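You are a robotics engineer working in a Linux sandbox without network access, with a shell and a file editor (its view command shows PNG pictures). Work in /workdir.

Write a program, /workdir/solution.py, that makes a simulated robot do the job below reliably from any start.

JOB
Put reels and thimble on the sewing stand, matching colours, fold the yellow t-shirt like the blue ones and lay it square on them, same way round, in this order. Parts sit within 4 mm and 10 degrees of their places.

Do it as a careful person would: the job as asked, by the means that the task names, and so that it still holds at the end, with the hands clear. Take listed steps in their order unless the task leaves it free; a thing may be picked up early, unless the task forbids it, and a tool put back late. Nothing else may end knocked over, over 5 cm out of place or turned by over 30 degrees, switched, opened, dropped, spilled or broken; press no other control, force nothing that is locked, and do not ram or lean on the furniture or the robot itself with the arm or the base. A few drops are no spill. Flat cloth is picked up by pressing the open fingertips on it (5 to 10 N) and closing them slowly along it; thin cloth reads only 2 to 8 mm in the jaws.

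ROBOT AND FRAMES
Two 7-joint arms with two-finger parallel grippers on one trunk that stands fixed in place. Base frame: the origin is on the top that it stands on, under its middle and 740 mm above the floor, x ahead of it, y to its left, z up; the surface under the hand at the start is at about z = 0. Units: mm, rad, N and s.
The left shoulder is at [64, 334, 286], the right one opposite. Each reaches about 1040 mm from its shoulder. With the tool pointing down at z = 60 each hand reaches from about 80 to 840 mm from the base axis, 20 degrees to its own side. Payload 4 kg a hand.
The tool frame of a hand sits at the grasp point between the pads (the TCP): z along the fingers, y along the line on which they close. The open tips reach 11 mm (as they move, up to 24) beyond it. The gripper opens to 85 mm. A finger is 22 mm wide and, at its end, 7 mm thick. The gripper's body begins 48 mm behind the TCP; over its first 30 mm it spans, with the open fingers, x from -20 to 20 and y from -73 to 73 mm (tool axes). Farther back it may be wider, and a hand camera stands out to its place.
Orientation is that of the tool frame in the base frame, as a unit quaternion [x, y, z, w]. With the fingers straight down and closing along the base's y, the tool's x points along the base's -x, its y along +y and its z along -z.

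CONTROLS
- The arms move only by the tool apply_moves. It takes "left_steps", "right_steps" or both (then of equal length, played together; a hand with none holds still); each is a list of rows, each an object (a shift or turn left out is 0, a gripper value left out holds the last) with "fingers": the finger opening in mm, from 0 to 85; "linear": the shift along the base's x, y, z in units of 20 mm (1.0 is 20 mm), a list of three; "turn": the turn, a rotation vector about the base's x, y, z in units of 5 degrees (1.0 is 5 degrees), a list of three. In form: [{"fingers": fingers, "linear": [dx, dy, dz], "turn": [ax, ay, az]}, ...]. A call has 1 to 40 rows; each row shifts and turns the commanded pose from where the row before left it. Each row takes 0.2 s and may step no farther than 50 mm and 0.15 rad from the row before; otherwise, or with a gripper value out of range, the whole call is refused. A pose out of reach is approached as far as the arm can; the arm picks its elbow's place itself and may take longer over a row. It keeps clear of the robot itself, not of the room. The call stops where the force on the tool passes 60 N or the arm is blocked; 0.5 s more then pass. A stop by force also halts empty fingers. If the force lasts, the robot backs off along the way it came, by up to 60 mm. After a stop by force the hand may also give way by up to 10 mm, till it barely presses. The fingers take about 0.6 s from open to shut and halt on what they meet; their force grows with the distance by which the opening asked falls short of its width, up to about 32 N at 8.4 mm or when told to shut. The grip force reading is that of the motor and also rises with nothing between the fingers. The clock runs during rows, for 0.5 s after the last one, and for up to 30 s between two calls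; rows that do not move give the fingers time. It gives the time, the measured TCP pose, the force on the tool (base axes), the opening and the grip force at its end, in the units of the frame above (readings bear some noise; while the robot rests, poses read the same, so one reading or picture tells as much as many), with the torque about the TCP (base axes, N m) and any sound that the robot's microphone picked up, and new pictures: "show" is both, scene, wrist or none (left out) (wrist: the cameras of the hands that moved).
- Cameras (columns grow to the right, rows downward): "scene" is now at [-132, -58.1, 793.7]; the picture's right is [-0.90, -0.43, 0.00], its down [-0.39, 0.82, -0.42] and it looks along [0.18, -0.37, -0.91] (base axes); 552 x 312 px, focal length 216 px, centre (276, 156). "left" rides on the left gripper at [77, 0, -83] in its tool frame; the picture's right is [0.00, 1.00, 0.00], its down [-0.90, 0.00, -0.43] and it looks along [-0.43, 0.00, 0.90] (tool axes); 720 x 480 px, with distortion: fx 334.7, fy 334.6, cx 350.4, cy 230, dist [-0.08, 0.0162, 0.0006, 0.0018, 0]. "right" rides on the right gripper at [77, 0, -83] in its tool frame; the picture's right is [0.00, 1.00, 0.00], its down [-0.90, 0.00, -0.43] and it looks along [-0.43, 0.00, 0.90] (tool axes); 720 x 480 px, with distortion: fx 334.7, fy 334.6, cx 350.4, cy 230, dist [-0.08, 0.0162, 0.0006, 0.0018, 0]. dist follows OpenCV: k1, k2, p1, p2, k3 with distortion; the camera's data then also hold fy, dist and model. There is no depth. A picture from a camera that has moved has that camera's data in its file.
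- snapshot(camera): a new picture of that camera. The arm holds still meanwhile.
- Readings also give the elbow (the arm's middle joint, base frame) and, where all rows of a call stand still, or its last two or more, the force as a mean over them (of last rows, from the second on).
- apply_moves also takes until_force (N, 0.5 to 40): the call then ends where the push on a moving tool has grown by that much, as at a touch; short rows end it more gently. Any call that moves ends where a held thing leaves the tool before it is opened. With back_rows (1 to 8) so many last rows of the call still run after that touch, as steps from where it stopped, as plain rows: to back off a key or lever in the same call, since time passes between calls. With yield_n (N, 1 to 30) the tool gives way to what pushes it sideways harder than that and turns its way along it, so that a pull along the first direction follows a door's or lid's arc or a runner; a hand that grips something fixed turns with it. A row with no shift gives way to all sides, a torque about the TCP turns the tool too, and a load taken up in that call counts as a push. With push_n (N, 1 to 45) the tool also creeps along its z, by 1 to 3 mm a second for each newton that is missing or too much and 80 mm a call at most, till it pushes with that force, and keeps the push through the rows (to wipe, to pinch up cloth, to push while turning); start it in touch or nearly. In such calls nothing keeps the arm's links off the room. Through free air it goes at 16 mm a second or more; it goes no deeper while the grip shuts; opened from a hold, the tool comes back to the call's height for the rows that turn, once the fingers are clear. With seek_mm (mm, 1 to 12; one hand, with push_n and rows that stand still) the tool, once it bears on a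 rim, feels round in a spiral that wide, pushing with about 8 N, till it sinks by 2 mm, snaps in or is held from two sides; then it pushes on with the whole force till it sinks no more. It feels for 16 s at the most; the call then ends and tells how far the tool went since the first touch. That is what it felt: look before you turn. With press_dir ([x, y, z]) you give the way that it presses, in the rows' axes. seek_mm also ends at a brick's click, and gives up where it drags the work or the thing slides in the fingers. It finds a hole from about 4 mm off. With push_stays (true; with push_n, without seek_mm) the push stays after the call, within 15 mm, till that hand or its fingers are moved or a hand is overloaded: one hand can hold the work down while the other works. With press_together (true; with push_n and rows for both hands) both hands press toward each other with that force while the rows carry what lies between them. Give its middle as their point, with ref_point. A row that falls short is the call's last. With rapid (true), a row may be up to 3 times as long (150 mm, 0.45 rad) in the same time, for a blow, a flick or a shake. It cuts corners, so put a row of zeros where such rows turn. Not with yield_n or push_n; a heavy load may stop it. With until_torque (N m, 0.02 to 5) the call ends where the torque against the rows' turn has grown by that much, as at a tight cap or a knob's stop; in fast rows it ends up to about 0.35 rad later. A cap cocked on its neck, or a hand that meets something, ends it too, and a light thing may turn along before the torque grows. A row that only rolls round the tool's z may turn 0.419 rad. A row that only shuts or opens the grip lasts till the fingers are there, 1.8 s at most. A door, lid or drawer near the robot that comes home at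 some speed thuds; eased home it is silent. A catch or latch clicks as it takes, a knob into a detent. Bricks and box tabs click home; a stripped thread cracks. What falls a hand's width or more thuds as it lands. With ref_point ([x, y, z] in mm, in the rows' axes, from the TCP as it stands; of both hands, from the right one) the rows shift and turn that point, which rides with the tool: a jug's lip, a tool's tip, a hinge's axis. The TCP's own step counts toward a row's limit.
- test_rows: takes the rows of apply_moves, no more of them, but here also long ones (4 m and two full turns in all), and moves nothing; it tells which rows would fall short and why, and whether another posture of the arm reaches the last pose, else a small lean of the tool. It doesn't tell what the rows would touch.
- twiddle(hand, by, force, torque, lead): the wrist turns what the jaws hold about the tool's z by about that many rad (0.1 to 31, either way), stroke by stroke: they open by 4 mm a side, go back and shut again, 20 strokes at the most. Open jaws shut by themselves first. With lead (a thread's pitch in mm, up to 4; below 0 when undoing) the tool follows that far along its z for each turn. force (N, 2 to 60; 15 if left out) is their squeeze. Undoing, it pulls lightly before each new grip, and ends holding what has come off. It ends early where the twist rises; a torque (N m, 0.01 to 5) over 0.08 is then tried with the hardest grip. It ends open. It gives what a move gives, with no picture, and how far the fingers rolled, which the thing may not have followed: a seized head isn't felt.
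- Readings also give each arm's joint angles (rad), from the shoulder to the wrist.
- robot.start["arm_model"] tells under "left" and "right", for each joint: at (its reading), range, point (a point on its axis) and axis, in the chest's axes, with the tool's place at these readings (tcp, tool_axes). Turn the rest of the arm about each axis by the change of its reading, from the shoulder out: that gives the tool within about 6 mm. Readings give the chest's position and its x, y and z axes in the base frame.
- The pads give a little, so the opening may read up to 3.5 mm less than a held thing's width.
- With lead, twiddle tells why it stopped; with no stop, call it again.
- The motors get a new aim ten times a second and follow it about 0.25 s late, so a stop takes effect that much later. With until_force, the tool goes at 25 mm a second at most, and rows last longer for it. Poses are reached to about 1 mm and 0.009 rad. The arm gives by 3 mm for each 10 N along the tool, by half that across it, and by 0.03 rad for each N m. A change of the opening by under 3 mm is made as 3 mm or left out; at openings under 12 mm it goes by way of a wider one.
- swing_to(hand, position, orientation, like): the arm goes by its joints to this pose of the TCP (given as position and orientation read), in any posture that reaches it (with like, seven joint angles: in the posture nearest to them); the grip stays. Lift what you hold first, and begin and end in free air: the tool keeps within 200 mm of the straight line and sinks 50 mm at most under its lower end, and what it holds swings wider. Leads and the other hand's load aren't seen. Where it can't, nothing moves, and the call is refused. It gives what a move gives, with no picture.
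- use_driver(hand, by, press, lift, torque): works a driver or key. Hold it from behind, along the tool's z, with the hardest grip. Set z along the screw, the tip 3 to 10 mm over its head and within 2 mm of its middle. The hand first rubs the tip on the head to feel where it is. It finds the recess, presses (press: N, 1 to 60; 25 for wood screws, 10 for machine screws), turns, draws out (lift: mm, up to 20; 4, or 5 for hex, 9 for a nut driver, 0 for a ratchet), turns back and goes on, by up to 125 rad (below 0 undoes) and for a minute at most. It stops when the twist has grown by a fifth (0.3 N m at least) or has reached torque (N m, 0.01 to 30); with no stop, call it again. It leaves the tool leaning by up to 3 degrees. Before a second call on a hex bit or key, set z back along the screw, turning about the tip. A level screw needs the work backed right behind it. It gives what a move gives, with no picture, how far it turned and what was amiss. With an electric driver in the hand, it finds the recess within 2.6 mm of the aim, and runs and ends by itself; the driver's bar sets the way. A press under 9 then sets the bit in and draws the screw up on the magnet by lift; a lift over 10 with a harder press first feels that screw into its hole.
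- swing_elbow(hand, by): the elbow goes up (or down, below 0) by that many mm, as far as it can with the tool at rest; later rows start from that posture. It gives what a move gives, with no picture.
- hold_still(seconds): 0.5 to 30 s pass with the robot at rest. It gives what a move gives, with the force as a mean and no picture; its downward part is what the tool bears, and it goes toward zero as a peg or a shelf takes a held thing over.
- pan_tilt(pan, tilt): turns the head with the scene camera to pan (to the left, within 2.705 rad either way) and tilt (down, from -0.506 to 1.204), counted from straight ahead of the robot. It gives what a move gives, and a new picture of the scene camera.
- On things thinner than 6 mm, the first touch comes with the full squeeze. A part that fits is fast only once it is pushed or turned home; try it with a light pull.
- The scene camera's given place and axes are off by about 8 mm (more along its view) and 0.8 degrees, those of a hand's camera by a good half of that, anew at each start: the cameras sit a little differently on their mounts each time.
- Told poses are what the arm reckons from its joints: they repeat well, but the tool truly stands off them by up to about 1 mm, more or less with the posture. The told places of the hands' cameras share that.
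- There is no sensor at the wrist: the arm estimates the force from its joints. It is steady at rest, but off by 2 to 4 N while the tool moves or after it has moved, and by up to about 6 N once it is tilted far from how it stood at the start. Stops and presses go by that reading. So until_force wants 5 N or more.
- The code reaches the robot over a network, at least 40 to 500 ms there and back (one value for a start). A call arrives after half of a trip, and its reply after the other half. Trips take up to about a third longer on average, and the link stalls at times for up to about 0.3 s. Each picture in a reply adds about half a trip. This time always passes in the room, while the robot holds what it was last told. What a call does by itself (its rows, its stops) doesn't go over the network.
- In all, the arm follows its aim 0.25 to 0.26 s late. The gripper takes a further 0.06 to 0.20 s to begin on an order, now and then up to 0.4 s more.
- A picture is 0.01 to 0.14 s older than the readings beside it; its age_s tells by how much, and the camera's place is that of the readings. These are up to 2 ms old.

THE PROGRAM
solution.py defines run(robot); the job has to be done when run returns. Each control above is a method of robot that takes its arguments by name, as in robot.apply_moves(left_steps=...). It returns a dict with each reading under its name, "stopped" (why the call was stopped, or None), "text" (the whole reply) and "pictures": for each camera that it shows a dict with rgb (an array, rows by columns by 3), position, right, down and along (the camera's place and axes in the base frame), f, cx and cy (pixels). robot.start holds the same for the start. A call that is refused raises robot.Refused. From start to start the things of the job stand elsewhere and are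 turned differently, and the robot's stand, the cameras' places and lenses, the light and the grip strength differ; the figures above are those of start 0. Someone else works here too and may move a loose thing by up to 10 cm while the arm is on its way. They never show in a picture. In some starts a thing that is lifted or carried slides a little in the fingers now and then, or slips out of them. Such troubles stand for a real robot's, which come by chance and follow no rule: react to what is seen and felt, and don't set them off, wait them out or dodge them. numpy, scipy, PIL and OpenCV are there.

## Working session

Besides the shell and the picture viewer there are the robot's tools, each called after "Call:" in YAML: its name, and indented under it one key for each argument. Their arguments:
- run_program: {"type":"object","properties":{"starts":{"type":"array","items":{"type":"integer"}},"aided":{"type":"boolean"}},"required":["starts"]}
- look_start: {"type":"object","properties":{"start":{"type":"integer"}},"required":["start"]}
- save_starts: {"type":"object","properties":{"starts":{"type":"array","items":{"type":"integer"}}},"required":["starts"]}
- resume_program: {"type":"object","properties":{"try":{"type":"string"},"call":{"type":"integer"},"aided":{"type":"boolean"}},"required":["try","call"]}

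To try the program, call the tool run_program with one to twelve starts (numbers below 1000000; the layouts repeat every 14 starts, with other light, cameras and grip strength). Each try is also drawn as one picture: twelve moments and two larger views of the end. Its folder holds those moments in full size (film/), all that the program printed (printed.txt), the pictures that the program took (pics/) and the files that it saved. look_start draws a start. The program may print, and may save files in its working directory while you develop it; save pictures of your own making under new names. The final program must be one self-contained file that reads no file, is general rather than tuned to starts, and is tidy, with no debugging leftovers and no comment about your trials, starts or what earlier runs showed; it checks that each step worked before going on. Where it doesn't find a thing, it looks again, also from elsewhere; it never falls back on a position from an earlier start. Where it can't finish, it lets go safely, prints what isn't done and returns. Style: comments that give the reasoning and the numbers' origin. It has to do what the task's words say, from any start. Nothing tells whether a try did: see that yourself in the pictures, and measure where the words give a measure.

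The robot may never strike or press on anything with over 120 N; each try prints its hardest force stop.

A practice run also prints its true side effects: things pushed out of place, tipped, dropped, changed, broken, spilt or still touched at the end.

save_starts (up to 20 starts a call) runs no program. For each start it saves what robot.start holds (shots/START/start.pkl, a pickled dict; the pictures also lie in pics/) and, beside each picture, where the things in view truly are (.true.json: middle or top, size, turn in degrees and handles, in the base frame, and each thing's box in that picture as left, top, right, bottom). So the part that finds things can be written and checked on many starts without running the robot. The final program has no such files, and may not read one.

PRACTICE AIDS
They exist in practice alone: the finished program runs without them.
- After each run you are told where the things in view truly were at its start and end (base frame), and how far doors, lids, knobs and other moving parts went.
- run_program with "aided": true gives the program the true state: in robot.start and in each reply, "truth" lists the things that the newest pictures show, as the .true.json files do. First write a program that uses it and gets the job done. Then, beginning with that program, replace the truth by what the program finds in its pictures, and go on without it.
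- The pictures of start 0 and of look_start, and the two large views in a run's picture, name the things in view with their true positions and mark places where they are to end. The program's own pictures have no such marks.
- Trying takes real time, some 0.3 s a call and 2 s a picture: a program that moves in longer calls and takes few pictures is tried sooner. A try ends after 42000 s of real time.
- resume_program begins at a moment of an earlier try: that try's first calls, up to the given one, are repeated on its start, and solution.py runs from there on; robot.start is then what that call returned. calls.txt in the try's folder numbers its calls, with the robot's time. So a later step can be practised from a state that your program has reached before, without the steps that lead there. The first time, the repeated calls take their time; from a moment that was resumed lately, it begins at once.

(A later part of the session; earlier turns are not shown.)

```bash
cd /workdir && ls -la . src exp tools runs && cat src/a_base.py src/b_motion.py
```

```text
.:
total 68
drwxr-xr-x 11 agent agent  4096 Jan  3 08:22 .
drwxr-xr-x 22 root  root   4096 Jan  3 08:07 ..
drwx------  3 agent agent  4096 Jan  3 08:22 .config
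drwxr-xr-x  2 agent agent  4096 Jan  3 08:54 __pycache__
drwxr-xr-x  2 agent agent  4096 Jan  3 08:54 exp
drwxr-xr-x  2 agent agent  4096 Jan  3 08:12 pics
drwxr-xr-x 27 agent agent  4096 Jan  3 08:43 runs
drwxr-xr-x 16 agent agent  4096 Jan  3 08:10 shots
-rw-r--r--  1 agent agent 23929 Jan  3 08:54 solution.py
drwxr-xr-x  2 agent agent  4096 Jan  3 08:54 src
drwxr-xr-x  3 agent agent  4096 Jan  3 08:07 start0
drwxr-xr-x  2 agent agent  4096 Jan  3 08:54 tools

exp:
total 44
drwxr-xr-x  2 agent agent 4096 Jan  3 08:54 .
drwxr-xr-x 11 agent agent 4096 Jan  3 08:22 ..
-rw-r--r--  1 agent agent 1121 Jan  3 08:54 common.py
-rw-r--r--  1 agent agent  604 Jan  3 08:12 e1.py
-rw-r--r--  1 agent agent  787 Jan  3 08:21 e2.py
-rw-r--r--  1 agent agent 1734 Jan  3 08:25 e3.py
-rw-r--r--  1 agent agent 1739 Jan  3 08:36 e4.py
-rw-r--r--  1 agent agent 2281 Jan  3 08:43 e5.py
-rw-r--r--  1 agent agent 2379 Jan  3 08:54 e6.py
-rw-r--r--  1 agent agent 8132 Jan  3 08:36 olddev.py

runs:
total 108
drwxr-xr-x 27 agent agent 4096 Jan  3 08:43 .
drwxr-xr-x 11 agent agent 4096 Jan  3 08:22 ..
drwxr-xr-x  3 agent agent 4096 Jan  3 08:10 002_start1
drwxr-xr-x  4 agent agent 4096 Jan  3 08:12 003_start0
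drwxr-xr-x  4 agent agent 4096 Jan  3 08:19 004_start9
drwxr-xr-x  4 agent agent 4096 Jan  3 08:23 005_start1
drwxr-xr-x  4 agent agent 4096 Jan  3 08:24 005_start12
drwxr-xr-x  4 agent agent 4096 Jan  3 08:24 005_start6
drwxr-xr-x  4 agent agent 4096 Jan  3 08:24 005_start9
drwxr-xr-x  4 agent agent 4096 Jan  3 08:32 006_start1
drwxr-xr-x  4 agent agent 4096 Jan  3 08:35 006_start12
drwxr-xr-x  4 agent agent 4096 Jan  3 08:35 006_start13
drwxr-xr-x  4 agent agent 4096 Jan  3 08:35 006_start2
drwxr-xr-x  4 agent agent 4096 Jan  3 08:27 006_start3
drwxr-xr-x  4 agent agent 4096 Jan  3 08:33 006_start4
drwxr-xr-x  4 agent agent 4096 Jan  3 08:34 006_start6
drwxr-xr-x  4 agent agent 4096 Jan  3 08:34 006_start9
drwxr-xr-x  4 agent agent 4096 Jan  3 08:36 007_start20
drwxr-xr-x  4 agent agent 4096 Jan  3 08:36 007_start6
drwxr-xr-x  4 agent agent 4096 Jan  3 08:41 007_start8
drwxr-xr-x  4 agent agent 4096 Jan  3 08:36 007_start9
drwxr-xr-x  4 agent agent 4096 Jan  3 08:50 008_start12
drwxr-xr-x  4 agent agent 4096 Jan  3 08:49 008_start20
drwxr-xr-x  4 agent agent 4096 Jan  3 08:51 008_start26
drwxr-xr-x  4 agent agent 4096 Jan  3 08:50 008_start34
drwxr-xr-x  4 agent agent 4096 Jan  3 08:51 008_start6
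drwxr-xr-x  4 agent agent 4096 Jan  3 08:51 008_start9

src:
total 36
drwxr-xr-x  2 agent agent  4096 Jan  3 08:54 .
drwxr-xr-x 11 agent agent  4096 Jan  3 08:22 ..
-rw-r--r--  1 agent agent  1506 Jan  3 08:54 a_base.py
-rw-r--r--  1 agent agent 14328 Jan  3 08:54 b_motion.py
-rw-r--r--  1 agent agent  4595 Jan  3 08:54 z_dev.py

tools:
total 24
drwxr-xr-x  2 agent agent 4096 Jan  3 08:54 .
drwxr-xr-x 11 agent agent 4096 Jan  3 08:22 ..
-rw-r--r--  1 agent agent  243 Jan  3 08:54 dry.py
-rw-r--r--  1 agent agent 4048 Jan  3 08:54 fake.py
-rwxr-xr-x  1 agent agent  166 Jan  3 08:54 mk.sh
-rwxr-xr-x  1 agent agent 1013 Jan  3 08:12 mont.py
from collections import namedtuple

import cv2
import numpy as np
from scipy import ndimage
from scipy.optimize import least_squares
from scipy.spatial import cKDTree
from scipy.spatial.transform import Rotation as Rot

HANDS = ("left", "right")
OTHER = {"left": "right", "right": "left"}
SIDE = {"left": 1, "right": -1}
X, Y, UP = np.eye(3)


class Trouble(Exception):
    """A step did not work out; the caller looks again and starts it anew."""


# ---------------------------------------------------------------- geometry

def vec(*values):
    return np.array(values, float)


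def norm(v):
    return np.linalg.norm(v, axis=-1)


def unit(v):
    v = np.asarray(v, float)
    return v / (norm(v)[..., None] + 1e-12)


def at(p, z=0.0):
    """The point over or under p at height z."""
    return vec(p[0], p[1], z)


def wrap(angle):
    return (angle + np.pi) % (2 * np.pi) - np.pi


def bearing(v):
    return np.arctan2(v[1], v[0])


def toward(angle):
    return vec(np.cos(angle), np.sin(angle), 0)


def turn(axis, angle):
    return Rot.from_rotvec(unit(axis) * angle).as_matrix()


def turn_between(first, second):
    """Rotation vector, in base axes, that takes one orientation to another."""
    return Rot.from_matrix(second @ first.T).as_rotvec()


def tool_axes(fingers, camera):
    """Orientation with the fingers along one direction and the camera to the side of another."""
    z = unit(fingers)
    x = unit(camera - z * (z @ camera))
    return np.stack([x, np.cross(z, x), z], 1)


# ---------------------------------------------------------------- the arms

TIP = 24.0          # shut fingertips reach this far beyond the TCP (data sheet)
BITE = 17.0         # pinched cloth sits this far beyond the TCP, just inside the tips

# A waypoint: the point `reach` mm along the fingers goes to p.  R is the wished
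# orientation; `firm` weighs it about the tool's x, y and z, so that a hand that
# is far out or close to its own base may lean where the step allows it.
Key = namedtuple("Key", "p R fingers firm reach", defaults=(None, None, (1, 1, 1), 0.0))
EXACT = (40, 40, 40)


class Arm:
    """Kinematics from robot.start["arm_model"], with balls for the arm's bulk."""

    # (link, height in the upright arm above the shoulder, radius), sized from pictures of the arm
    LINK_BALLS = ((1, 105, 50), (1, 210, 48), (2, 315, 48), (2, 421, 58),
                  (3, 525, 46), (3, 630, 42), (4, 735, 48), (5, 810, 42))
    # (x, y, z in the tool frame, radius): flange, its sensor head, gripper body,
    # knuckles, hand camera and, last, the fingers
    TOOL_BALLS = ((0, 0, -165, 44), (55, 25, -165, 24), (55, -25, -165, 24), (-35, 0, -125, 30),
                  (0, 0, -100, 42), (0, 42, -62, 24), (0, -42, -62, 24), (82, 0, -93, 28),
                  (0, 0, -25, 24), (0, 0, 8, 15))

    def __init__(self, hand, model, chest):
        self.side = SIDE[hand]
        self.limits = np.array(model["range"], float)
        self.rest = np.array(model["at"], float)
        self.points = np.array(model["point"]) + chest
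        self.cross = np.array([np.cross(np.eye(3), a) for a in unit(model["axis"])])
        self.tcp = np.array(model["tcp"]) + chest
        self.axes = Rot.from_matrix(np.array(model["tool_axes"]).T).as_matrix()
        self.shoulder = at(self.points[0], self.points[1, 2])
        R, t = (a[0] for a in self._links(np.zeros((1, 7))))
        self.link = np.array([b[0] for b in self.LINK_BALLS] + [6] * len(self.TOOL_BALLS))
        self.radius = np.array([b[-1] for b in self.LINK_BALLS + self.TOOL_BALLS], float)
        self.centres = np.array([R[k].T @ (self.shoulder + h * UP - t[k]) for k, h, _ in self.LINK_BALLS]
                                + [self.tcp + self.axes @ b[:3] for b in self.TOOL_BALLS])

    def _links(self, Q):
        angle = (Q - self.rest)[:, :, None, None]
        R = np.eye(3) + np.sin(angle) * self.cross + (1 - np.cos(angle)) * (self.cross @ self.cross)
        t = self.points[..., None] - R @ self.points[..., None]
        for k in range(1, 7):
            t[:, k] = R[:, k - 1] @ t[:, k] + t[:, k - 1]
            R[:, k] = R[:, k - 1] @ R[:, k]
        return R, t[..., 0]

    def poses(self, Q):
        """TCP, tool axes and ball centres for each row of joint angles."""
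        R, t = self._links(Q)
        balls = (R[:, self.link] @ self.centres[..., None])[..., 0] + t[:, self.link]
        return R[:, 6] @ self.tcp + t[:, 6], R[:, 6] @ self.axes, balls

    def pose(self, q):
        return tuple(a[0] for a in self.poses(q[None]))

    def elbow_up(self, tcp, R):
        """Closed-form posture with the elbow on top; it ignores the links' 12 mm offsets."""
        upper, fore, hand = (norm(a - b) for a, b in ((self.points[3], self.points[1]),
                                                      (self.points[5], self.points[3]),
                                                      (self.tcp, self.points[5])))
        wrist = tcp - hand * R[:, 2] - self.shoulder
        bend = np.arccos(np.clip((wrist @ wrist - upper ** 2 - fore ** 2) / (2 * upper * fore), -0.8, 0.9))
        lift = (np.arctan2(norm(wrist[:2]), wrist[2])
                - np.arctan2(fore * np.sin(bend), upper + fore * np.cos(bend)))
        W = turn(Y, -lift - bend) @ turn(UP, -bearing(wrist)) @ R * (-1, -1, 1)
        q = vec(-self.side * bearing(wrist), lift, 0, bend, self.side * np.arctan2(W[1, 2], W[0, 2]),
                np.arccos(np.clip(W[2, 2], -1, 1)), self.side * np.arctan2(W[2, 1], -W[2, 0]))
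        return np.clip(q, *self.limits.T)


class Room:
    """What the arms keep off: the top, upright cylinders on it, and walls."""

    def __init__(self, arms):
        # x, y, radius, height: the head's mast with its bracket, and the arms' feet
        self.fixed = [(0, 0, 35, 900), (35, 0, 45, 120)] + [(*a.shoulder[:2], 55, 340) for a in arms]
        self.things = {}
        self.low, self.high = vec(-2000, -2000), vec(2000, 2000)

    def gap(self, points):
        posts = np.array(self.fixed + [c for group in self.things.values() for c in group], float)
        out = norm(points[..., None, :2] - posts[:, :2]) - posts[:, 2]
        over = points[..., None, 2] - posts[:, 3]
        gap = np.hypot(np.maximum(out, 0), np.maximum(over, 0)) + np.minimum(np.maximum(out, over), 0)
        walls = np.minimum(points[..., :2] - self.low, self.high - points[..., :2])
        return np.minimum(gap.min(-1), walls.min(-1))


class Body:
    """The robot's newest readings, and moves through waypoints for one hand or both."""

    CLEARANCE = 14.0
    # Kept from each joint's ends, because the robot places the elbow a little
    # differently from this model.  The shoulder does not lean far back, the
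    # elbow stays off the stretched arm and the wrist bends one way only.
    SPARE = np.array([(0.3, 0.3), (1.8, 0.3), (0.5, 0.5), (0.35, 0.08), (0.3, 0.3), (2.15, 0.1), (0.2, 0.2)])

    def __init__(self, robot):
        self.robot = robot
        self.state = dict(robot.start)
        chest = vec(*self.state["chest position"])
        self.arm = {h: Arm(h, self.state["arm_model"][h], chest) for h in HANDS}
        self.room = Room(self.arm.values())

    def call(self, control, **arguments):
        reply = getattr(self.robot, control)(**arguments)
        self.state.update(reply)
        return reply

    def position(self, hand, reach=0.0):
        return vec(*self.state[hand + "_position"]) + reach * self.axes(hand)[:, 2]

    def axes(self, hand):
        return Rot.from_quat(self.state[hand + "_orientation"]).as_matrix()

    def joints(self, hand):
        return vec(*self.state[hand + "_joint angles"])

    def opening(self, hand):
        return self.state[hand + "_grip_width"]

    def force(self, hand):
        return vec(*self.state[hand + "_ft_force"])

    def _strain(self, hand, Q, key, other):
        """Weighted misfits of the postures Q for a waypoint; `other` holds the other arm's balls."""
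        arm = self.arm[hand]
        tcp, R, balls = arm.poses(Q)
        twist = Rot.from_matrix(key.R.T @ R).as_rotvec()
        low, high = arm.limits[:, 0] + self.SPARE[:, 0], arm.limits[:, 1] - self.SPARE[:, 1]
        gap = self.room.gap(balls)
        gap[:, :-2] = np.minimum(gap[:, :-2], balls[:, :-2, 2] + 6)
        gap[:, -2:] = np.inf  # the fingers are meant to touch things
        tool = slice(len(arm.LINK_BALLS), None)
        own = norm(balls[:, tool, None] - balls[:, None, :3]) - arm.radius[:3]
        gap[:, tool] = np.minimum(gap[:, tool], own.min(-1))
        crowding = [np.maximum(self.CLEARANCE + arm.radius - gap, 0)]
        if other is not None:
            apart = (norm(balls[:, :, None] - other) - arm.radius).min(-1)
            crowding.append(np.maximum(self.CLEARANCE + 10 + arm.radius - apart, 0))
        return np.hstack([0.5 * (tcp + key.reach * R[:, :, 2] - key.p), twist * key.firm,
                          30 * (np.maximum(Q - high, 0) + np.minimum(Q - low, 0)),
                          1.5 * Q[:, 2:3] * (0.25 + np.abs(np.sin(Q[:, 1:2]))), 0.12 * np.hstack(crowding)])

    def _settle(self, hand, q, key, other, rounds):
        """Damped Gauss-Newton steps on the strain; gives the posture and its cost."""
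        probe = np.vstack([np.zeros(7), 1e-4 * np.eye(7)])
        shares = vec(0, 0.1, 0.3, 0.6, 1)[:, None]
        for _ in range(rounds):
            strain = self._strain(hand, q + probe, key, other)
            slope = (strain[1:] - strain[0]) / 1e-4
            step = -np.linalg.solve(slope @ slope.T + 0.02 * np.eye(7), slope @ strain[0])
            trials = q + shares * step * min(1, 0.4 / (np.abs(step).max() + 1e-9))
            # The position weighs so much that each trial is first pulled back onto it.
            tcp, R, _ = self.arm[hand].poses(trials)
            aim = strain[0, :3] + (trials - q) @ slope[:, :3]
            trials += (aim - 0.5 * (tcp + key.reach * R[:, :, 2] - key.p)) @ np.linalg.pinv(slope[:, :3], 0.02)
            costs = (self._strain(hand, trials, key, other) ** 2).sum(1)
            q, cost = trials[costs.argmin()], costs.min()
            if costs[0] - cost < 1e-4:
                break
        return q, cost

    def posture(self, hand, key, near=None, other=None):
        """The best posture for a waypoint and its cost: about the square of the lean it needs, in rad."""
        seeds = [self.arm[hand].elbow_up(key.p - key.reach * key.R[:, 2], key.R)]
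        if near is not None and np.abs(near - seeds[0]).max() > 0.7:
            seeds.append(near)
        found = [self._settle(hand, q, key, other, 20) for q in seeds]
        travel = [0 if near is None else 0.01 * norm(q - near) ** 2 for q, _ in found]
        return found[np.argmin([cost + way for (_, cost), way in zip(found, travel)])]

    def balls(self, hand, q=None):
        return self.arm[hand].pose(self.joints(hand) if q is None else q)[2]

    def _leg(self, starts, keys, step):
        """Postures, row by row, on the straight way from the postures `starts` to a waypoint for each hand."""
        ends = dict(starts)
        for h in keys:
            ends[h] = self.posture(h, keys[h], starts[h])[0]
        for h in list(keys) * len(keys):
            ends[h] = self._settle(h, ends[h], keys[h], self.balls(OTHER[h], ends[OTHER[h]]), 6)[0]
        ways, count = {}, 1
        for h, key in keys.items():
            tcp, R, _ = self.arm[h].pose(starts[h])
            p, spin = tcp + key.reach * R[:, 2], turn_between(R, self.arm[h].pose(ends[h])[1])
            # The shortest turn may run the wrist into its stop; then the joints show the way.
            halfway = self.arm[h].pose((starts[h] + ends[h]) / 2)[1]
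            by_joints = norm(turn_between(turn(spin, norm(spin) / 2) @ R, halfway)) > 0.5
            ways[h] = p, R, spin, by_joints
            angle = np.abs(ends[h] - starts[h]).max() if by_joints else norm(spin)
            count = int(max(count, np.ceil(norm(key.p - p) / step), np.ceil(angle / 0.13)))
        now, track = dict(starts), []
        for share in np.arange(1, count + 1) / count:
            for h, (p, R, spin, by_joints) in ways.items():
                wish = (self.arm[h].pose(starts[h] + share * (ends[h] - starts[h]))[1] if by_joints
                        else turn(spin, share * norm(spin)) @ R)
                key = keys[h]._replace(p=p + share * (keys[h].p - p), R=wish, firm=np.maximum(keys[h].firm, 3))
                now[h] = self._settle(h, now[h] + (ends[h] - starts[h]) / count, key,
                                      self.balls(OTHER[h], now[OTHER[h]]), 3)[0]
            track.append(dict(now))
        return track

    def rows(self, ways, step=45.0):
        """Rows for apply_moves that take each hand through its list of waypoints."""
        postures = {h: self.joints(h) for h in HANDS}
        last = {h: (self.position(h), self.axes(h)) for h in ways}
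        rows = {h: [] for h in ways}
        for keys in zip(*ways.values()):
            keys = {h: k if k.R is not None else k._replace(R=last[h][1]) for h, k in zip(ways, keys)}
            origin = {h: last[h][0] + k.reach * last[h][1][:, 2] for h, k in keys.items()}
            track = self._leg(postures, keys, step)
            for index, postures in enumerate(track):
                steps = {}
                for h, key in keys.items():
                    R = self.arm[h].pose(postures[h])[1]
                    if index == len(track) - 1 and norm(turn_between(R, key.R)) < 0.01:
                        R = key.R
                    tcp = origin[h] + (index + 1) / len(track) * (key.p - origin[h]) - key.reach * R[:, 2]
                    steps[h] = tcp - last[h][0], turn_between(last[h][1], R)
                    last[h] = tcp, R
                # A row may step 50 mm and 0.15 rad, in units of 20 mm and 5 degrees.
                parts = int(max(max(norm(s) / 49.5, norm(w) / 0.149) for s, w in steps.values())) + 1
                for h, (shift, spin) in steps.items():
                    row = {"linear": (shift / parts / 20).tolist(), "turn": (np.degrees(spin) / parts / 5).tolist()}
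                    if keys[h].fingers is not None:
                        row["fingers"] = float(keys[h].fingers)
                    rows[h] += [row] * parts
        return rows

    def play(self, rows, **options):
        """Runs rows, 40 to a call; a stop that was not asked for is a trouble."""
        for first in range(0, len(next(iter(rows.values()))), 40):
            reply = self.call("apply_moves", **{h + "_steps": r[first:first + 40] for h, r in rows.items()},
                              **options)
            if reply["stopped"]:
                if "until_force" not in options and "push_n" not in options:
                    raise Trouble(reply["stopped"])
                break
        return reply

    def move(self, ways, step=45.0, **options):
        ways = {h: [way] if isinstance(way, Key) else way for h, way in ways.items()}
        reply = self.play(self.rows(ways, step), **options)
        for h, way in ways.items():
            if not options and norm(self.position(h, way[-1].reach) - way[-1].p) > 25:
                raise Trouble(f"the {h} hand did not get where it should")
        return reply

    def shift(self, shifts, step=45.0, fingers=None, **options):
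        """A straight move of each hand by its own vector, without a turn."""
        count = int(max(norm(s) for s in shifts.values()) / step) + 1
        grip = {} if fingers is None else {"fingers": float(fingers)}
        return self.play({h: [{"linear": (s / count / 20).tolist(), **grip}] * count
                          for h, s in shifts.items()}, **options)

    def grip(self, hands, *openings):
        """Takes the fingers through the openings given, a row for each."""
        return self.play({h: [{"fingers": float(w)} for w in openings] for h in hands})
```

```bash
cd /workdir && cat src/z_dev.py exp/common.py exp/e6.py tools/fake.py tools/dry.py tools/mk.sh tools/mont.py
```

```text
# ================= development only
import os, time, json, builtins, pickle, traceback
np.set_printoptions(precision=1, suppress=True, linewidth=160)
_LOG = []
def log(*a):
    if not os.path.exists('.link'): return builtins.print(*a)
    if not _LOG: _LOG.append(open('log.txt', 'w'))
    builtins.print(*a, file=_LOG[0], flush=True)
class Spy:
    def __init__(s, robot):
        s._r = robot; s.start = robot.start; s.Refused = robot.Refused; s.n = 0; s.k = 0; s.truth = {}; s.t = robot.start.get('time_s', 0); s.tag = ''; s.st = {}
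        if 'left_position' not in s.start: s.start = dict(s.start, **{k: v for k, v in robot.hold_still(seconds=0.5).items() if k != 'pictures'})
        if 'arm_model' not in s.start: s.start = dict(s.start, arm_model=ARM_MODEL)
        s.note(s.start); globals()['SPY'] = s
    def note(s, r):
        s.st.update({k: v for k, v in r.items() if k.startswith(('left_', 'right_', 'head'))})
        for t in r.get('truth', []):
            if t['name'] == 'folded blue t-shirt' and t['centre'][2] < 20: continue
            s.truth[t['name']] = t
    def shirt(s):
        t = s.truth.get('yellow t-shirt')
        if t: log('   SHIRT', np.int_(t['own_corners']).tolist(), np.int_(t['neck']).tolist(), t['lies_open'], t['top_z'])
        return t
    def __getattr__(s, name):
        def f(**kw):
            t = time.time(); s.n += 1
            try: r = getattr(s._r, name)(**kw)
            except s.Refused as e:
                log(f'#{s.n} {name} REFUSED', e); raise
            s.note(r); who = [f.name for f in traceback.extract_stack()[:-1] if f.name not in ('call', 'play', 'move', 'shift', 'grip', 'snap', '<listcomp>', '<dictcomp>', '<lambda>')][-1]
            hs = [h for h in HANDS if h + '_steps' in kw or kw.get('hand') == h]
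            extra = [l[:170] for l in r['text'].split('\n') if not l.startswith(('time_s', 'left_', 'right_', 'chest', 'head', 'taken', 'stopped')) and 'joints allow' not in l]
            if 'time_s' in r:
                n = len(kw.get(hs[0] + '_steps', [])) if hs else ''
                log(f"#{s.n} {who}{'' if name == 'apply_moves' else ':' + name} {n} t{r['time_s']:.0f} +{r['time_s'] - s.t:.1f} r{time.time() - t:.0f}",
                    *[f"{h[0]}:{np.round(r[h + '_position']).astype(int).tolist()} w{r[h + '_grip_width']} F{r[h + '_ft_force']} q{np.round(r[h + '_joint angles'], 1).tolist()}".replace(', ', ',') for h in hs],
                    (r['stopped'] or '').replace('the force on the tool changed by as much as was asked', 'TOUCH').split('; the commanded')[0][:150], extra or '')
                s.t = r['time_s']
            for cam, pic in r['pictures'].items():
                s.k += 1; nm = f'v{s.k:03d}_{cam}_{s.tag or who}'
                cv2.imwrite(nm + '.png', pic['rgb'][..., ::-1]); log(f'#{s.n} pic', nm)
                json.dump(dict(cam={k: (v.tolist() if hasattr(v, 'tolist') else v) for k, v in pic.items() if k != 'rgb'}, truth=s.truth, call=s.n, st=s.st), open(nm + '.json', 'w'))
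            return r
        return f
ARM_MODEL = {'left': {'at': [0.83671, 0.64839, 0.11659, 0.72867, -0.07138, 1.76732, 2.38377], 'range': [[-3.05433, 3.05433], [-2.19911, 2.19911], [-3.05433, 3.05433], [0.03491, 2.53073], [-3.05433, 3.05433], [-2.04204, 2.04204], [-3.05433, 3.05433]], 'point': [[60.0, 330.0, -128.3], [64.0, 333.6, 0.0], [153.8, 243.5, 167.7], [234.6, 144.5, 335.0], [378.8, -0.6, 375.2], [454.2, -72.2, 395.9], [454.1, -72.3, 228.4]], 'axis': [[0.0, 0.0, -1.0], [0.7425, 0.6699, 0.0], [0.4045, -0.4484, 0.7971], [0.6754, 0.7341, 0.0702], [0.7124, -0.6741, 0.1952], [0.6872, 0.7264, 0.0002], [0.0001, 0.0002, -1.0]], 'slides': [False, False, False, False, False, False, False], 'tcp': [454.1, -72.2, 86.4], 'tool_axes': [[-1.0, -0.0001, -0.0001], [-0.0001, 1.0, 0.0002], [0.0001, 0.0002, -1.0]]}, 'right': {'at': [-1.35577, 0.4105, 0.31556, 1.40848, -0.12531, 1.34355, -1.46398], 'range': [[-3.05433, 3.05433], [-2.19911, 2.19911], [-3.05433, 3.05433], [0.03491, 2.53073], [-3.05433, 3.05433], [-2.04204, 2.04204], [-3.05433, 3.05433]], 'point': [[60.0, -330.0, -128.3], [54.7, -331.1, 0.0], [66.4, -414.5, 192.9], [90.6, -497.0, 385.1], [75.7, -699.4, 337.1], [65.1, -802.1, 313.2], [64.9, -801.9, 145.7]], 'axis': [[0.0, 0.0, 1.0], [0.977, 0.2133, 0.0], [-0.0851, 0.3899, -0.9169], [0.9895, -0.0752, -0.1238], [0.1019, 0.9688, 0.2261], [0.9946, -0.1041, -0.0022], [0.0021, -0.001, 1.0]], 'slides': [False, False, False, False, False, False, False], 'tcp': [64.6, -801.8, 3.7], 'tool_axes': [[-1.0, -0.0025, 0.0021], [-0.0025, 1.0, 0.001], [-0.0021, 0.001, -1.0]]}}

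LOOSE = (3, 1, 1)
def sideways(h, tilt=0):
    t = np.radians(tilt)
    return tool_axes(vec(0, -SIDE[h] * np.cos(t), -np.sin(t)), vec(0, SIDE[h] * np.sin(t), -np.cos(t)))
def C(p, R=None, f=None, firm=(1, 1, 1)): return Key(np.array(p, float), R, f, firm, BITE)
def corners(b):
    b.call('snapshot', camera='scene'); t = SPY.shirt(); return np.array(t['own_corners'] + [t['neck']])
def top(b, h, p, closing, prefer=None):
    """fingers down, closing along +-closing"""
    opts = [tool_axes(-UP, s * np.cross(UP, closing)) for s in (1, -1)]
    if prefer is not None: return max(opts, key=lambda R: R[:, 0] @ prefer)
    return min(opts, key=lambda R: abs(b.posture(h, C(p, R))[0][6] + 1.0))
def pinch(b, spots, w=40):
    b.move({h: [C(at(p, 90), R, w, (20, 1, 2)), C(at(p, 22), R, w, (20, 1, 2))] for h, (p, R) in spots.items()})
    for h in spots: b.shift({h: -26 * UP}, step=5, until_force=5)
    b.grip(spots, 0)
    return all(b.opening(h) > 0.8 for h in spots)
def look(b, h, p, z=400):
    b.move({h: Key(at(p, z) + vec(0, SIDE[h] * 20, 0), sideways(h, 115), 85)}); b.call('snapshot', camera=h); SPY.shirt()

def run(robot):
    b = Body(Spy(robot))
    if hasattr(robot, 'track') and 'Fake' in str(type(robot)): robot.room = b.room
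    t = SPY.shirt(); c = np.array(t['centre']); tip = np.array(t['corners'][3]); u = unit(at(tip - c))
    b.call('pan_tilt', pan=-0.3, tilt=0.75)
    h, o = 'right', 'left'
    H = vec(380, -200, 720)
    b.move({o: C(H + vec(0, 260, -400), sideways(o)), h: C(at(tip, 250), sideways(h, 90))})
    if not pinch(b, {h: (tip - 15 * u, top(b, h, tip, u))}): return
    b.move({h: [C(at(tip, 250)), C(H, sideways(h))]})
    b.call('hold_still', seconds=1)
    b.call('snapshot', camera=o)
    K = corners(b); a = K[K[:, 2].argmin()]
    b.move({o: Key(a + vec(0, 90, 0), sideways(o), 40, EXACT)})
    b.call('snapshot', camera=o)
    K = corners(b); a = K[K[:, 2].argmin()]
    b.move({o: Key(a + vec(0, 8, 1), sideways(o), 40, EXACT)})
    b.call('snapshot', camera=o)
    b.grip([o], 0)
    b.call('snapshot', camera=o)
    if b.opening(o) < 0.5: return
    d = norm(b.position(h, BITE) - b.position(o, BITE)) - 5
    def both(x, z, tilt, yc=-290): return {k: C([x, yc + SIDE[k] * d / 2, z], sideways(k, tilt)) for k in HANDS}
    def seq(*L): return {k: [l[k] for l in L] for k in HANDS}
    b.move(both(400, 500, 45))
    b.call('hold_still', seconds=0.5)
    K = corners(b)
    b.move(seq(both(560, 420, 60), both(560, 300, 70), both(170, 25, 85)), step=35)
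    b.grip(HANDS, 40)
    b.shift({k: vec(0, SIDE[k] * 30, 80) for k in HANDS})
    b.move({'left': Key(vec(350, 120, 300), sideways('left', 90))})
    look(b, 'right', vec(340, -260, 0))
    K = corners(b); mid = vec(*SPY.truth['yellow t-shirt']['centre'])
    if norm(K[0] - K[3]) < 280: return
    P = [K[0], K[3]]
    if P[0][1] + 100 > P[1][1] and P[0][0] < P[1][0]: P = P[::-1]
    spots = {}
    for k, p in zip(('right', 'left'), P):
        u = unit(at(p - mid)); spots[k] = (at(p) - 8 * u, top(b, k, p, u))
    if not pinch(b, spots): return
    d = 325
    b.move({k: C(at(spots[k][0], 300)) for k in HANDS})
    b.move(both(400, 560, 60))
    b.call('hold_still', seconds=0.5)
    K = corners(b)
    b.move(seq(both(590, 480, 60), both(590, 330, 70), both(150, 25, 85)), step=35)
    b.grip(HANDS, 40)
    b.shift({k: vec(0, SIDE[k] * 30, 80) for k in HANDS})
    b.move({'left': Key(vec(350, 120, 300), sideways('left', 90))})
    look(b, 'right', vec(340, -260, 0))
    corners(b)
"""Offline kinematic stand-in for the robot (min-norm IK with clamping); exec after the src files."""
class Fake:
    class Refused(Exception): pass
    def __init__(s, start, verbose=True):
        s.start = pickle.load(open(f'/workdir/shots/{start}/start.pkl', 'rb')); s.verbose = verbose
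        th = {}
        for c in ('scene', 'left', 'right'):
            for t in json.load(open(f'/workdir/shots/{start}/pics/000_{c}.true.json'))['things']: th[(t['name'], t['centre'][2])] = t
        s.start['truth'] = list(th.values())
        s.arm = {h: Arm(h, s.start['arm_model'][h], vec(*s.start['chest position'])) for h in HANDS}
        s.q = {h: vec(*s.start[h + '_joint angles']) for h in HANDS}; s.w = {h: 85. for h in HANDS}; s.t = 0; s.bad = []; s.room = None
    def reply(s, text=''):
        r = dict(stopped=None, text='time_s' + text, time_s=s.t, pictures={})
        for h in HANDS:
            p, R, _ = s.arm[h].pose(s.q[h])
            r.update({h + '_position': p.tolist(), h + '_orientation': Rot.from_matrix(R).as_quat().tolist(), h + '_joint angles': s.q[h].tolist(),
                      h + '_grip_width': max(s.w[h], 3.), h + '_ft_force': [0, 0, 0]})
        return r
    def track(s, h, p, R):
        a = s.arm[h]; q = s.q[h].copy(); P = np.vstack([np.zeros(7), 1e-5 * np.eye(7)])
        for _ in range(12):
            t, M, _b = a.poses(q + P)
            e = np.hstack([(p - t) / 1000, Rot.from_matrix(R @ M.transpose(0, 2, 1)).as_rotvec() * 0.5])
            if norm(e[0]) < 1e-4: break
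            J = -(e[1:] - e[0]).T / 1e-5
            d = J.T @ np.linalg.solve(J @ J.T + 1e-4 * np.eye(6), e[0])
            lock = (q + d > a.limits[:, 1]) & (q >= a.limits[:, 1]) | (q + d < a.limits[:, 0]) & (q <= a.limits[:, 0])
            J[:, lock] = 0; d = J.T @ np.linalg.solve(J @ J.T + 1e-4 * np.eye(6), e[0])
            q = np.clip(q + np.clip(d, -.3, .3), *a.limits.T)
        dq = np.abs(q - s.q[h]).max(); s.q[h] = q
        return norm(e[0, :3]) * 1000, norm(e[0, 3:]) * 2, dq
    def apply_moves(s, left_steps=None, right_steps=None, **kw):
        rows = {h: r for h, r in zip(HANDS, (left_steps, right_steps)) if r}
        cmd = {h: s.arm[h].pose(s.q[h])[:2] for h in rows}; text = ''; gap = 1e9; wgap = 1e9; jump = 0
        for i in range(len(next(iter(rows.values())))):
            dt = 0.2
            for h, r in rows.items():
                d = vec(*r[i].get('linear', (0, 0, 0))) * 20; w = np.radians(vec(*r[i].get('turn', (0, 0, 0))) * 5); k = 3 if kw.get('rapid') else 1
                assert norm(d) <= 50 * k and norm(w) <= .15 * k and len(r) <= 40
                s.w[h] = r[i].get('fingers', s.w[h])
                cmd[h] = cmd[h][0] + d, Rot.from_rotvec(w).as_matrix() @ cmd[h][1]
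                ep, er, dq = s.track(h, *cmd[h]); dt = max(dt, dq / 0.8); jump = max(jump, dq)
                if (ep > 3 or er > .03) and 'SHORT' not in text: text += f'\nSHORT {h} row {i} {ep:.0f}mm {er:.2f}rad q={np.round(s.q[h], 2).tolist()}'
            s.t += dt
            B = [s.arm[h].pose(s.q[h])[2] for h in HANDS]; rad = s.arm['left'].radius
            gap = min(gap, (norm(B[0][:, None] - B[1]) - rad[:, None] - rad).min())
            if s.room: wgap = min(wgap, min((np.minimum(s.room.gap(b), b[:, 2]) - rad)[:-2].min() for b in B))
        if gap < 5: text += f'\nARMS {gap:.0f}'
        if wgap < 0: text += f'\nROOM {wgap:.0f}'
        if jump > .6: text += f'\nJUMP {jump:.1f}'
        if text: s.bad.append(text.replace('\n', ' '))
        s.t += .6; r = s.reply(text)
        if 'until_force' in kw: r['stopped'] = 'the force on the tool changed by as much as was asked'
        return r
    def hold_still(s, **k): return s.reply()
    def pan_tilt(s, **k): return s.reply()
    def snapshot(s, **k): return dict(stopped=None, text='taken', pictures={})
    def swing_elbow(s, **k): return s.reply()
    def swing_to(s, hand, position, orientation, like):
        s.q[hand] = vec(*like); s.track(hand, vec(*position), Rot.from_quat(orientation).as_matrix()); s.t += 5; return s.reply()
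import sys, time
exec(open('/workdir/solution.py').read()); exec(open('/workdir/tools/fake.py').read())
for s in sys.argv[1:]:
    f = Fake(int(s)); t = time.time(); run(f); print(s, 'cpu', round(time.time() - t, 1), 'sim', round(f.t), f.bad)
#!/bin/bash
# mk.sh exp files... : development build
cd /workdir; cat src/[a-y]_*.py src/z_dev.py "$@" > solution.py; python3 -m py_compile solution.py && echo built
#!/usr/bin/env python3
"""mont.py out cols scale files..."""
import sys, cv2, numpy as np, os
out, cols, scale = sys.argv[1], int(sys.argv[2]), float(sys.argv[3])
ims=[]
for f in sys.argv[4:]:
    im=cv2.imread(f)
    if im is None: continue
    ims.append((f,im))
W=max(i.shape[1] for _,i in ims); H=max(i.shape[0] for _,i in ims)
W=int(W*scale); H=int(H*scale)
T=[]
for f,im in ims:
    s=min(W/im.shape[1],H/im.shape[0])
    im=cv2.resize(im,(int(im.shape[1]*s),int(im.shape[0]*s)),interpolation=cv2.INTER_AREA if s<1 else cv2.INTER_CUBIC)
    t=np.zeros((H,W,3),np.uint8); t[:im.shape[0],:im.shape[1]]=im
    parts=f.split('/')
    lab=os.path.basename(f)[:-4]
    if os.environ.get('LONG'): lab=[p for p in parts if 'start' in p or p.isdigit()][0]+' '+lab
    cv2.putText(t,lab,(3,13),0,0.45,(0,0,0),3); cv2.putText(t,lab,(3,13),0,0.45,(255,255,255),1)
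    T.append(t)
while len(T)%cols: T.append(np.zeros((H,W,3),np.uint8))
cv2.imwrite(out,np.vstack([np.hstack(T[i:i+cols]) for i in range(0,len(T),cols)]))
```

View /workdir/start0/pics/000_scene.png

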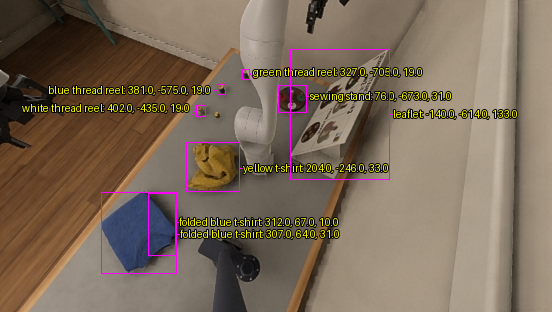

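```bash
cd /workdir && ls runs/008_start6 runs/008_start6/film | head -60; cat shots/6/pics/000_scene.true.json | head -c 3500
```

```text
runs/008_start6:
calls.txt
film
film.png
log.txt
pics
printed.txt
solution.py
v001_scene_.json
v001_scene_.png
v002_scene_.json
v002_scene_.png
v003_right_.json
v003_right_.png
v004_right_.json
v004_right_.png
v005_right_.json
v005_right_.png
v006_scene_.json
v006_scene_.png
v007_right_.json
v007_right_.png
v008_scene_.json
v008_scene_.png
v009_left_.json
v009_left_.png
v010_left_.json
v010_left_.png
v011_left_.json
v011_left_.png
v012_scene_.json
v012_scene_.png
v013_left_.json
v013_left_.png
v014_scene_.json
v014_scene_.png
v015_scene_.json
v015_scene_.png
v016_right_flat.json
v016_right_flat.png
v017_scene_.json
v017_scene_.png
v018_right_flat.json
v018_right_flat.png

runs/008_start6/film:
00_0s.png
01_9s.png
02_15s.png
03_22s.png
04_28s.png
05_39s.png
06_50s.png
07_50s.png
08_60s.png
09_67s.png
10_73s.png
11_76s.png
{"time_s": 0.0, "things": [{"name": "sewing stand", "centre": [286.0, -639.0, 31.0], "size": [134.0, 134.0, 62.0], "yaw": -7.0, "tilt": 0, "foot_top_z": [0.0, 62.0], "box": [314, 129, 339, 151]}, {"name": "green thread reel", "centre": [304.0, -800.0, 19.0], "size": [28.0, 28.0, 38.0], "yaw": 168.0, "tilt": 0, "foot_top_z": [0.0, 38.0]}, {"name": "blue thread reel", "centre": [405.0, -803.0, 19.0], "size": [28.0, 28.0, 38.0], "yaw": 98.0, "tilt": 0, "foot_top_z": [0.0, 38.0]}, {"name": "red thread reel", "centre": [409.0, -597.0, 19.0], "size": [28.0, 28.0, 38.0], "yaw": 83.0, "tilt": 0, "foot_top_z": [0.0, 38.0], "box": [302, 123, 309, 132]}, {"name": "white thread reel", "centre": [456.0, -529.0, 19.0], "size": [28.0, 28.0, 38.0], "yaw": -166.0, "tilt": 0, "foot_top_z": [0.0, 38.0], "box": [287, 123, 293, 132]}, {"name":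 "brass thimble", "centre": [423.0, -656.0, 12.0], "size": [20.0, 20.0, 23.0], "yaw": 15.0, "tilt": 0, "foot_top_z": [0.0, 23.0]}, {"name": "yellow t-shirt", "centre": [310.0, -330.0, 33.0], "corners": [[216.0, -349.0, 44.0], [365.0, -426.0, 8.0], [440.0, -310.0, 2.0], [307.0, -201.0, 3.0]], "top_z": 107.0, "own_corners": [[323.0, -395.0, 2.0], [333.0, -363.0, 1.0], [273.0, -265.0, 1.0], [356.0, -399.0, 1.0]], "lies_open": 0.21, "neck": [287.0, -381.0, 30.0], "box": [252, 148, 295, 186]}, {"name": "leaflet", "centre": [-24.0, -612.0, 133.0], "size": [420.0, 193.0, 265.0], "yaw": 81.0, "tilt": 0, "foot_top_z": [0.0, 265.0], "box": [328, 143, 461, 232]}, {"name": "folded blue t-shirt", "centre": [247.0, 104.0, 31.0], "size": [189.0, 229.0, 21.0], "yaw": 57.0, "tilt": 0, "foot_top_z": [21.0, 42.0], "box": [157, 204, 214, 269]}, {"name": "folded blue t-shirt", "centre": [255.0, 106.0, 10.0], "size": [189.0, 229.0, 21.0], "yaw": 55.0, "tilt": 0, "foot_top_z": [-2.0, 22.0]}]}
```

```bash
cd /workdir && LONG=1 python3 tools/mont.py pics/m.png 3 0.7 runs/008_start*/v01[68]_right_flat.png
```

```text
(no output)
```

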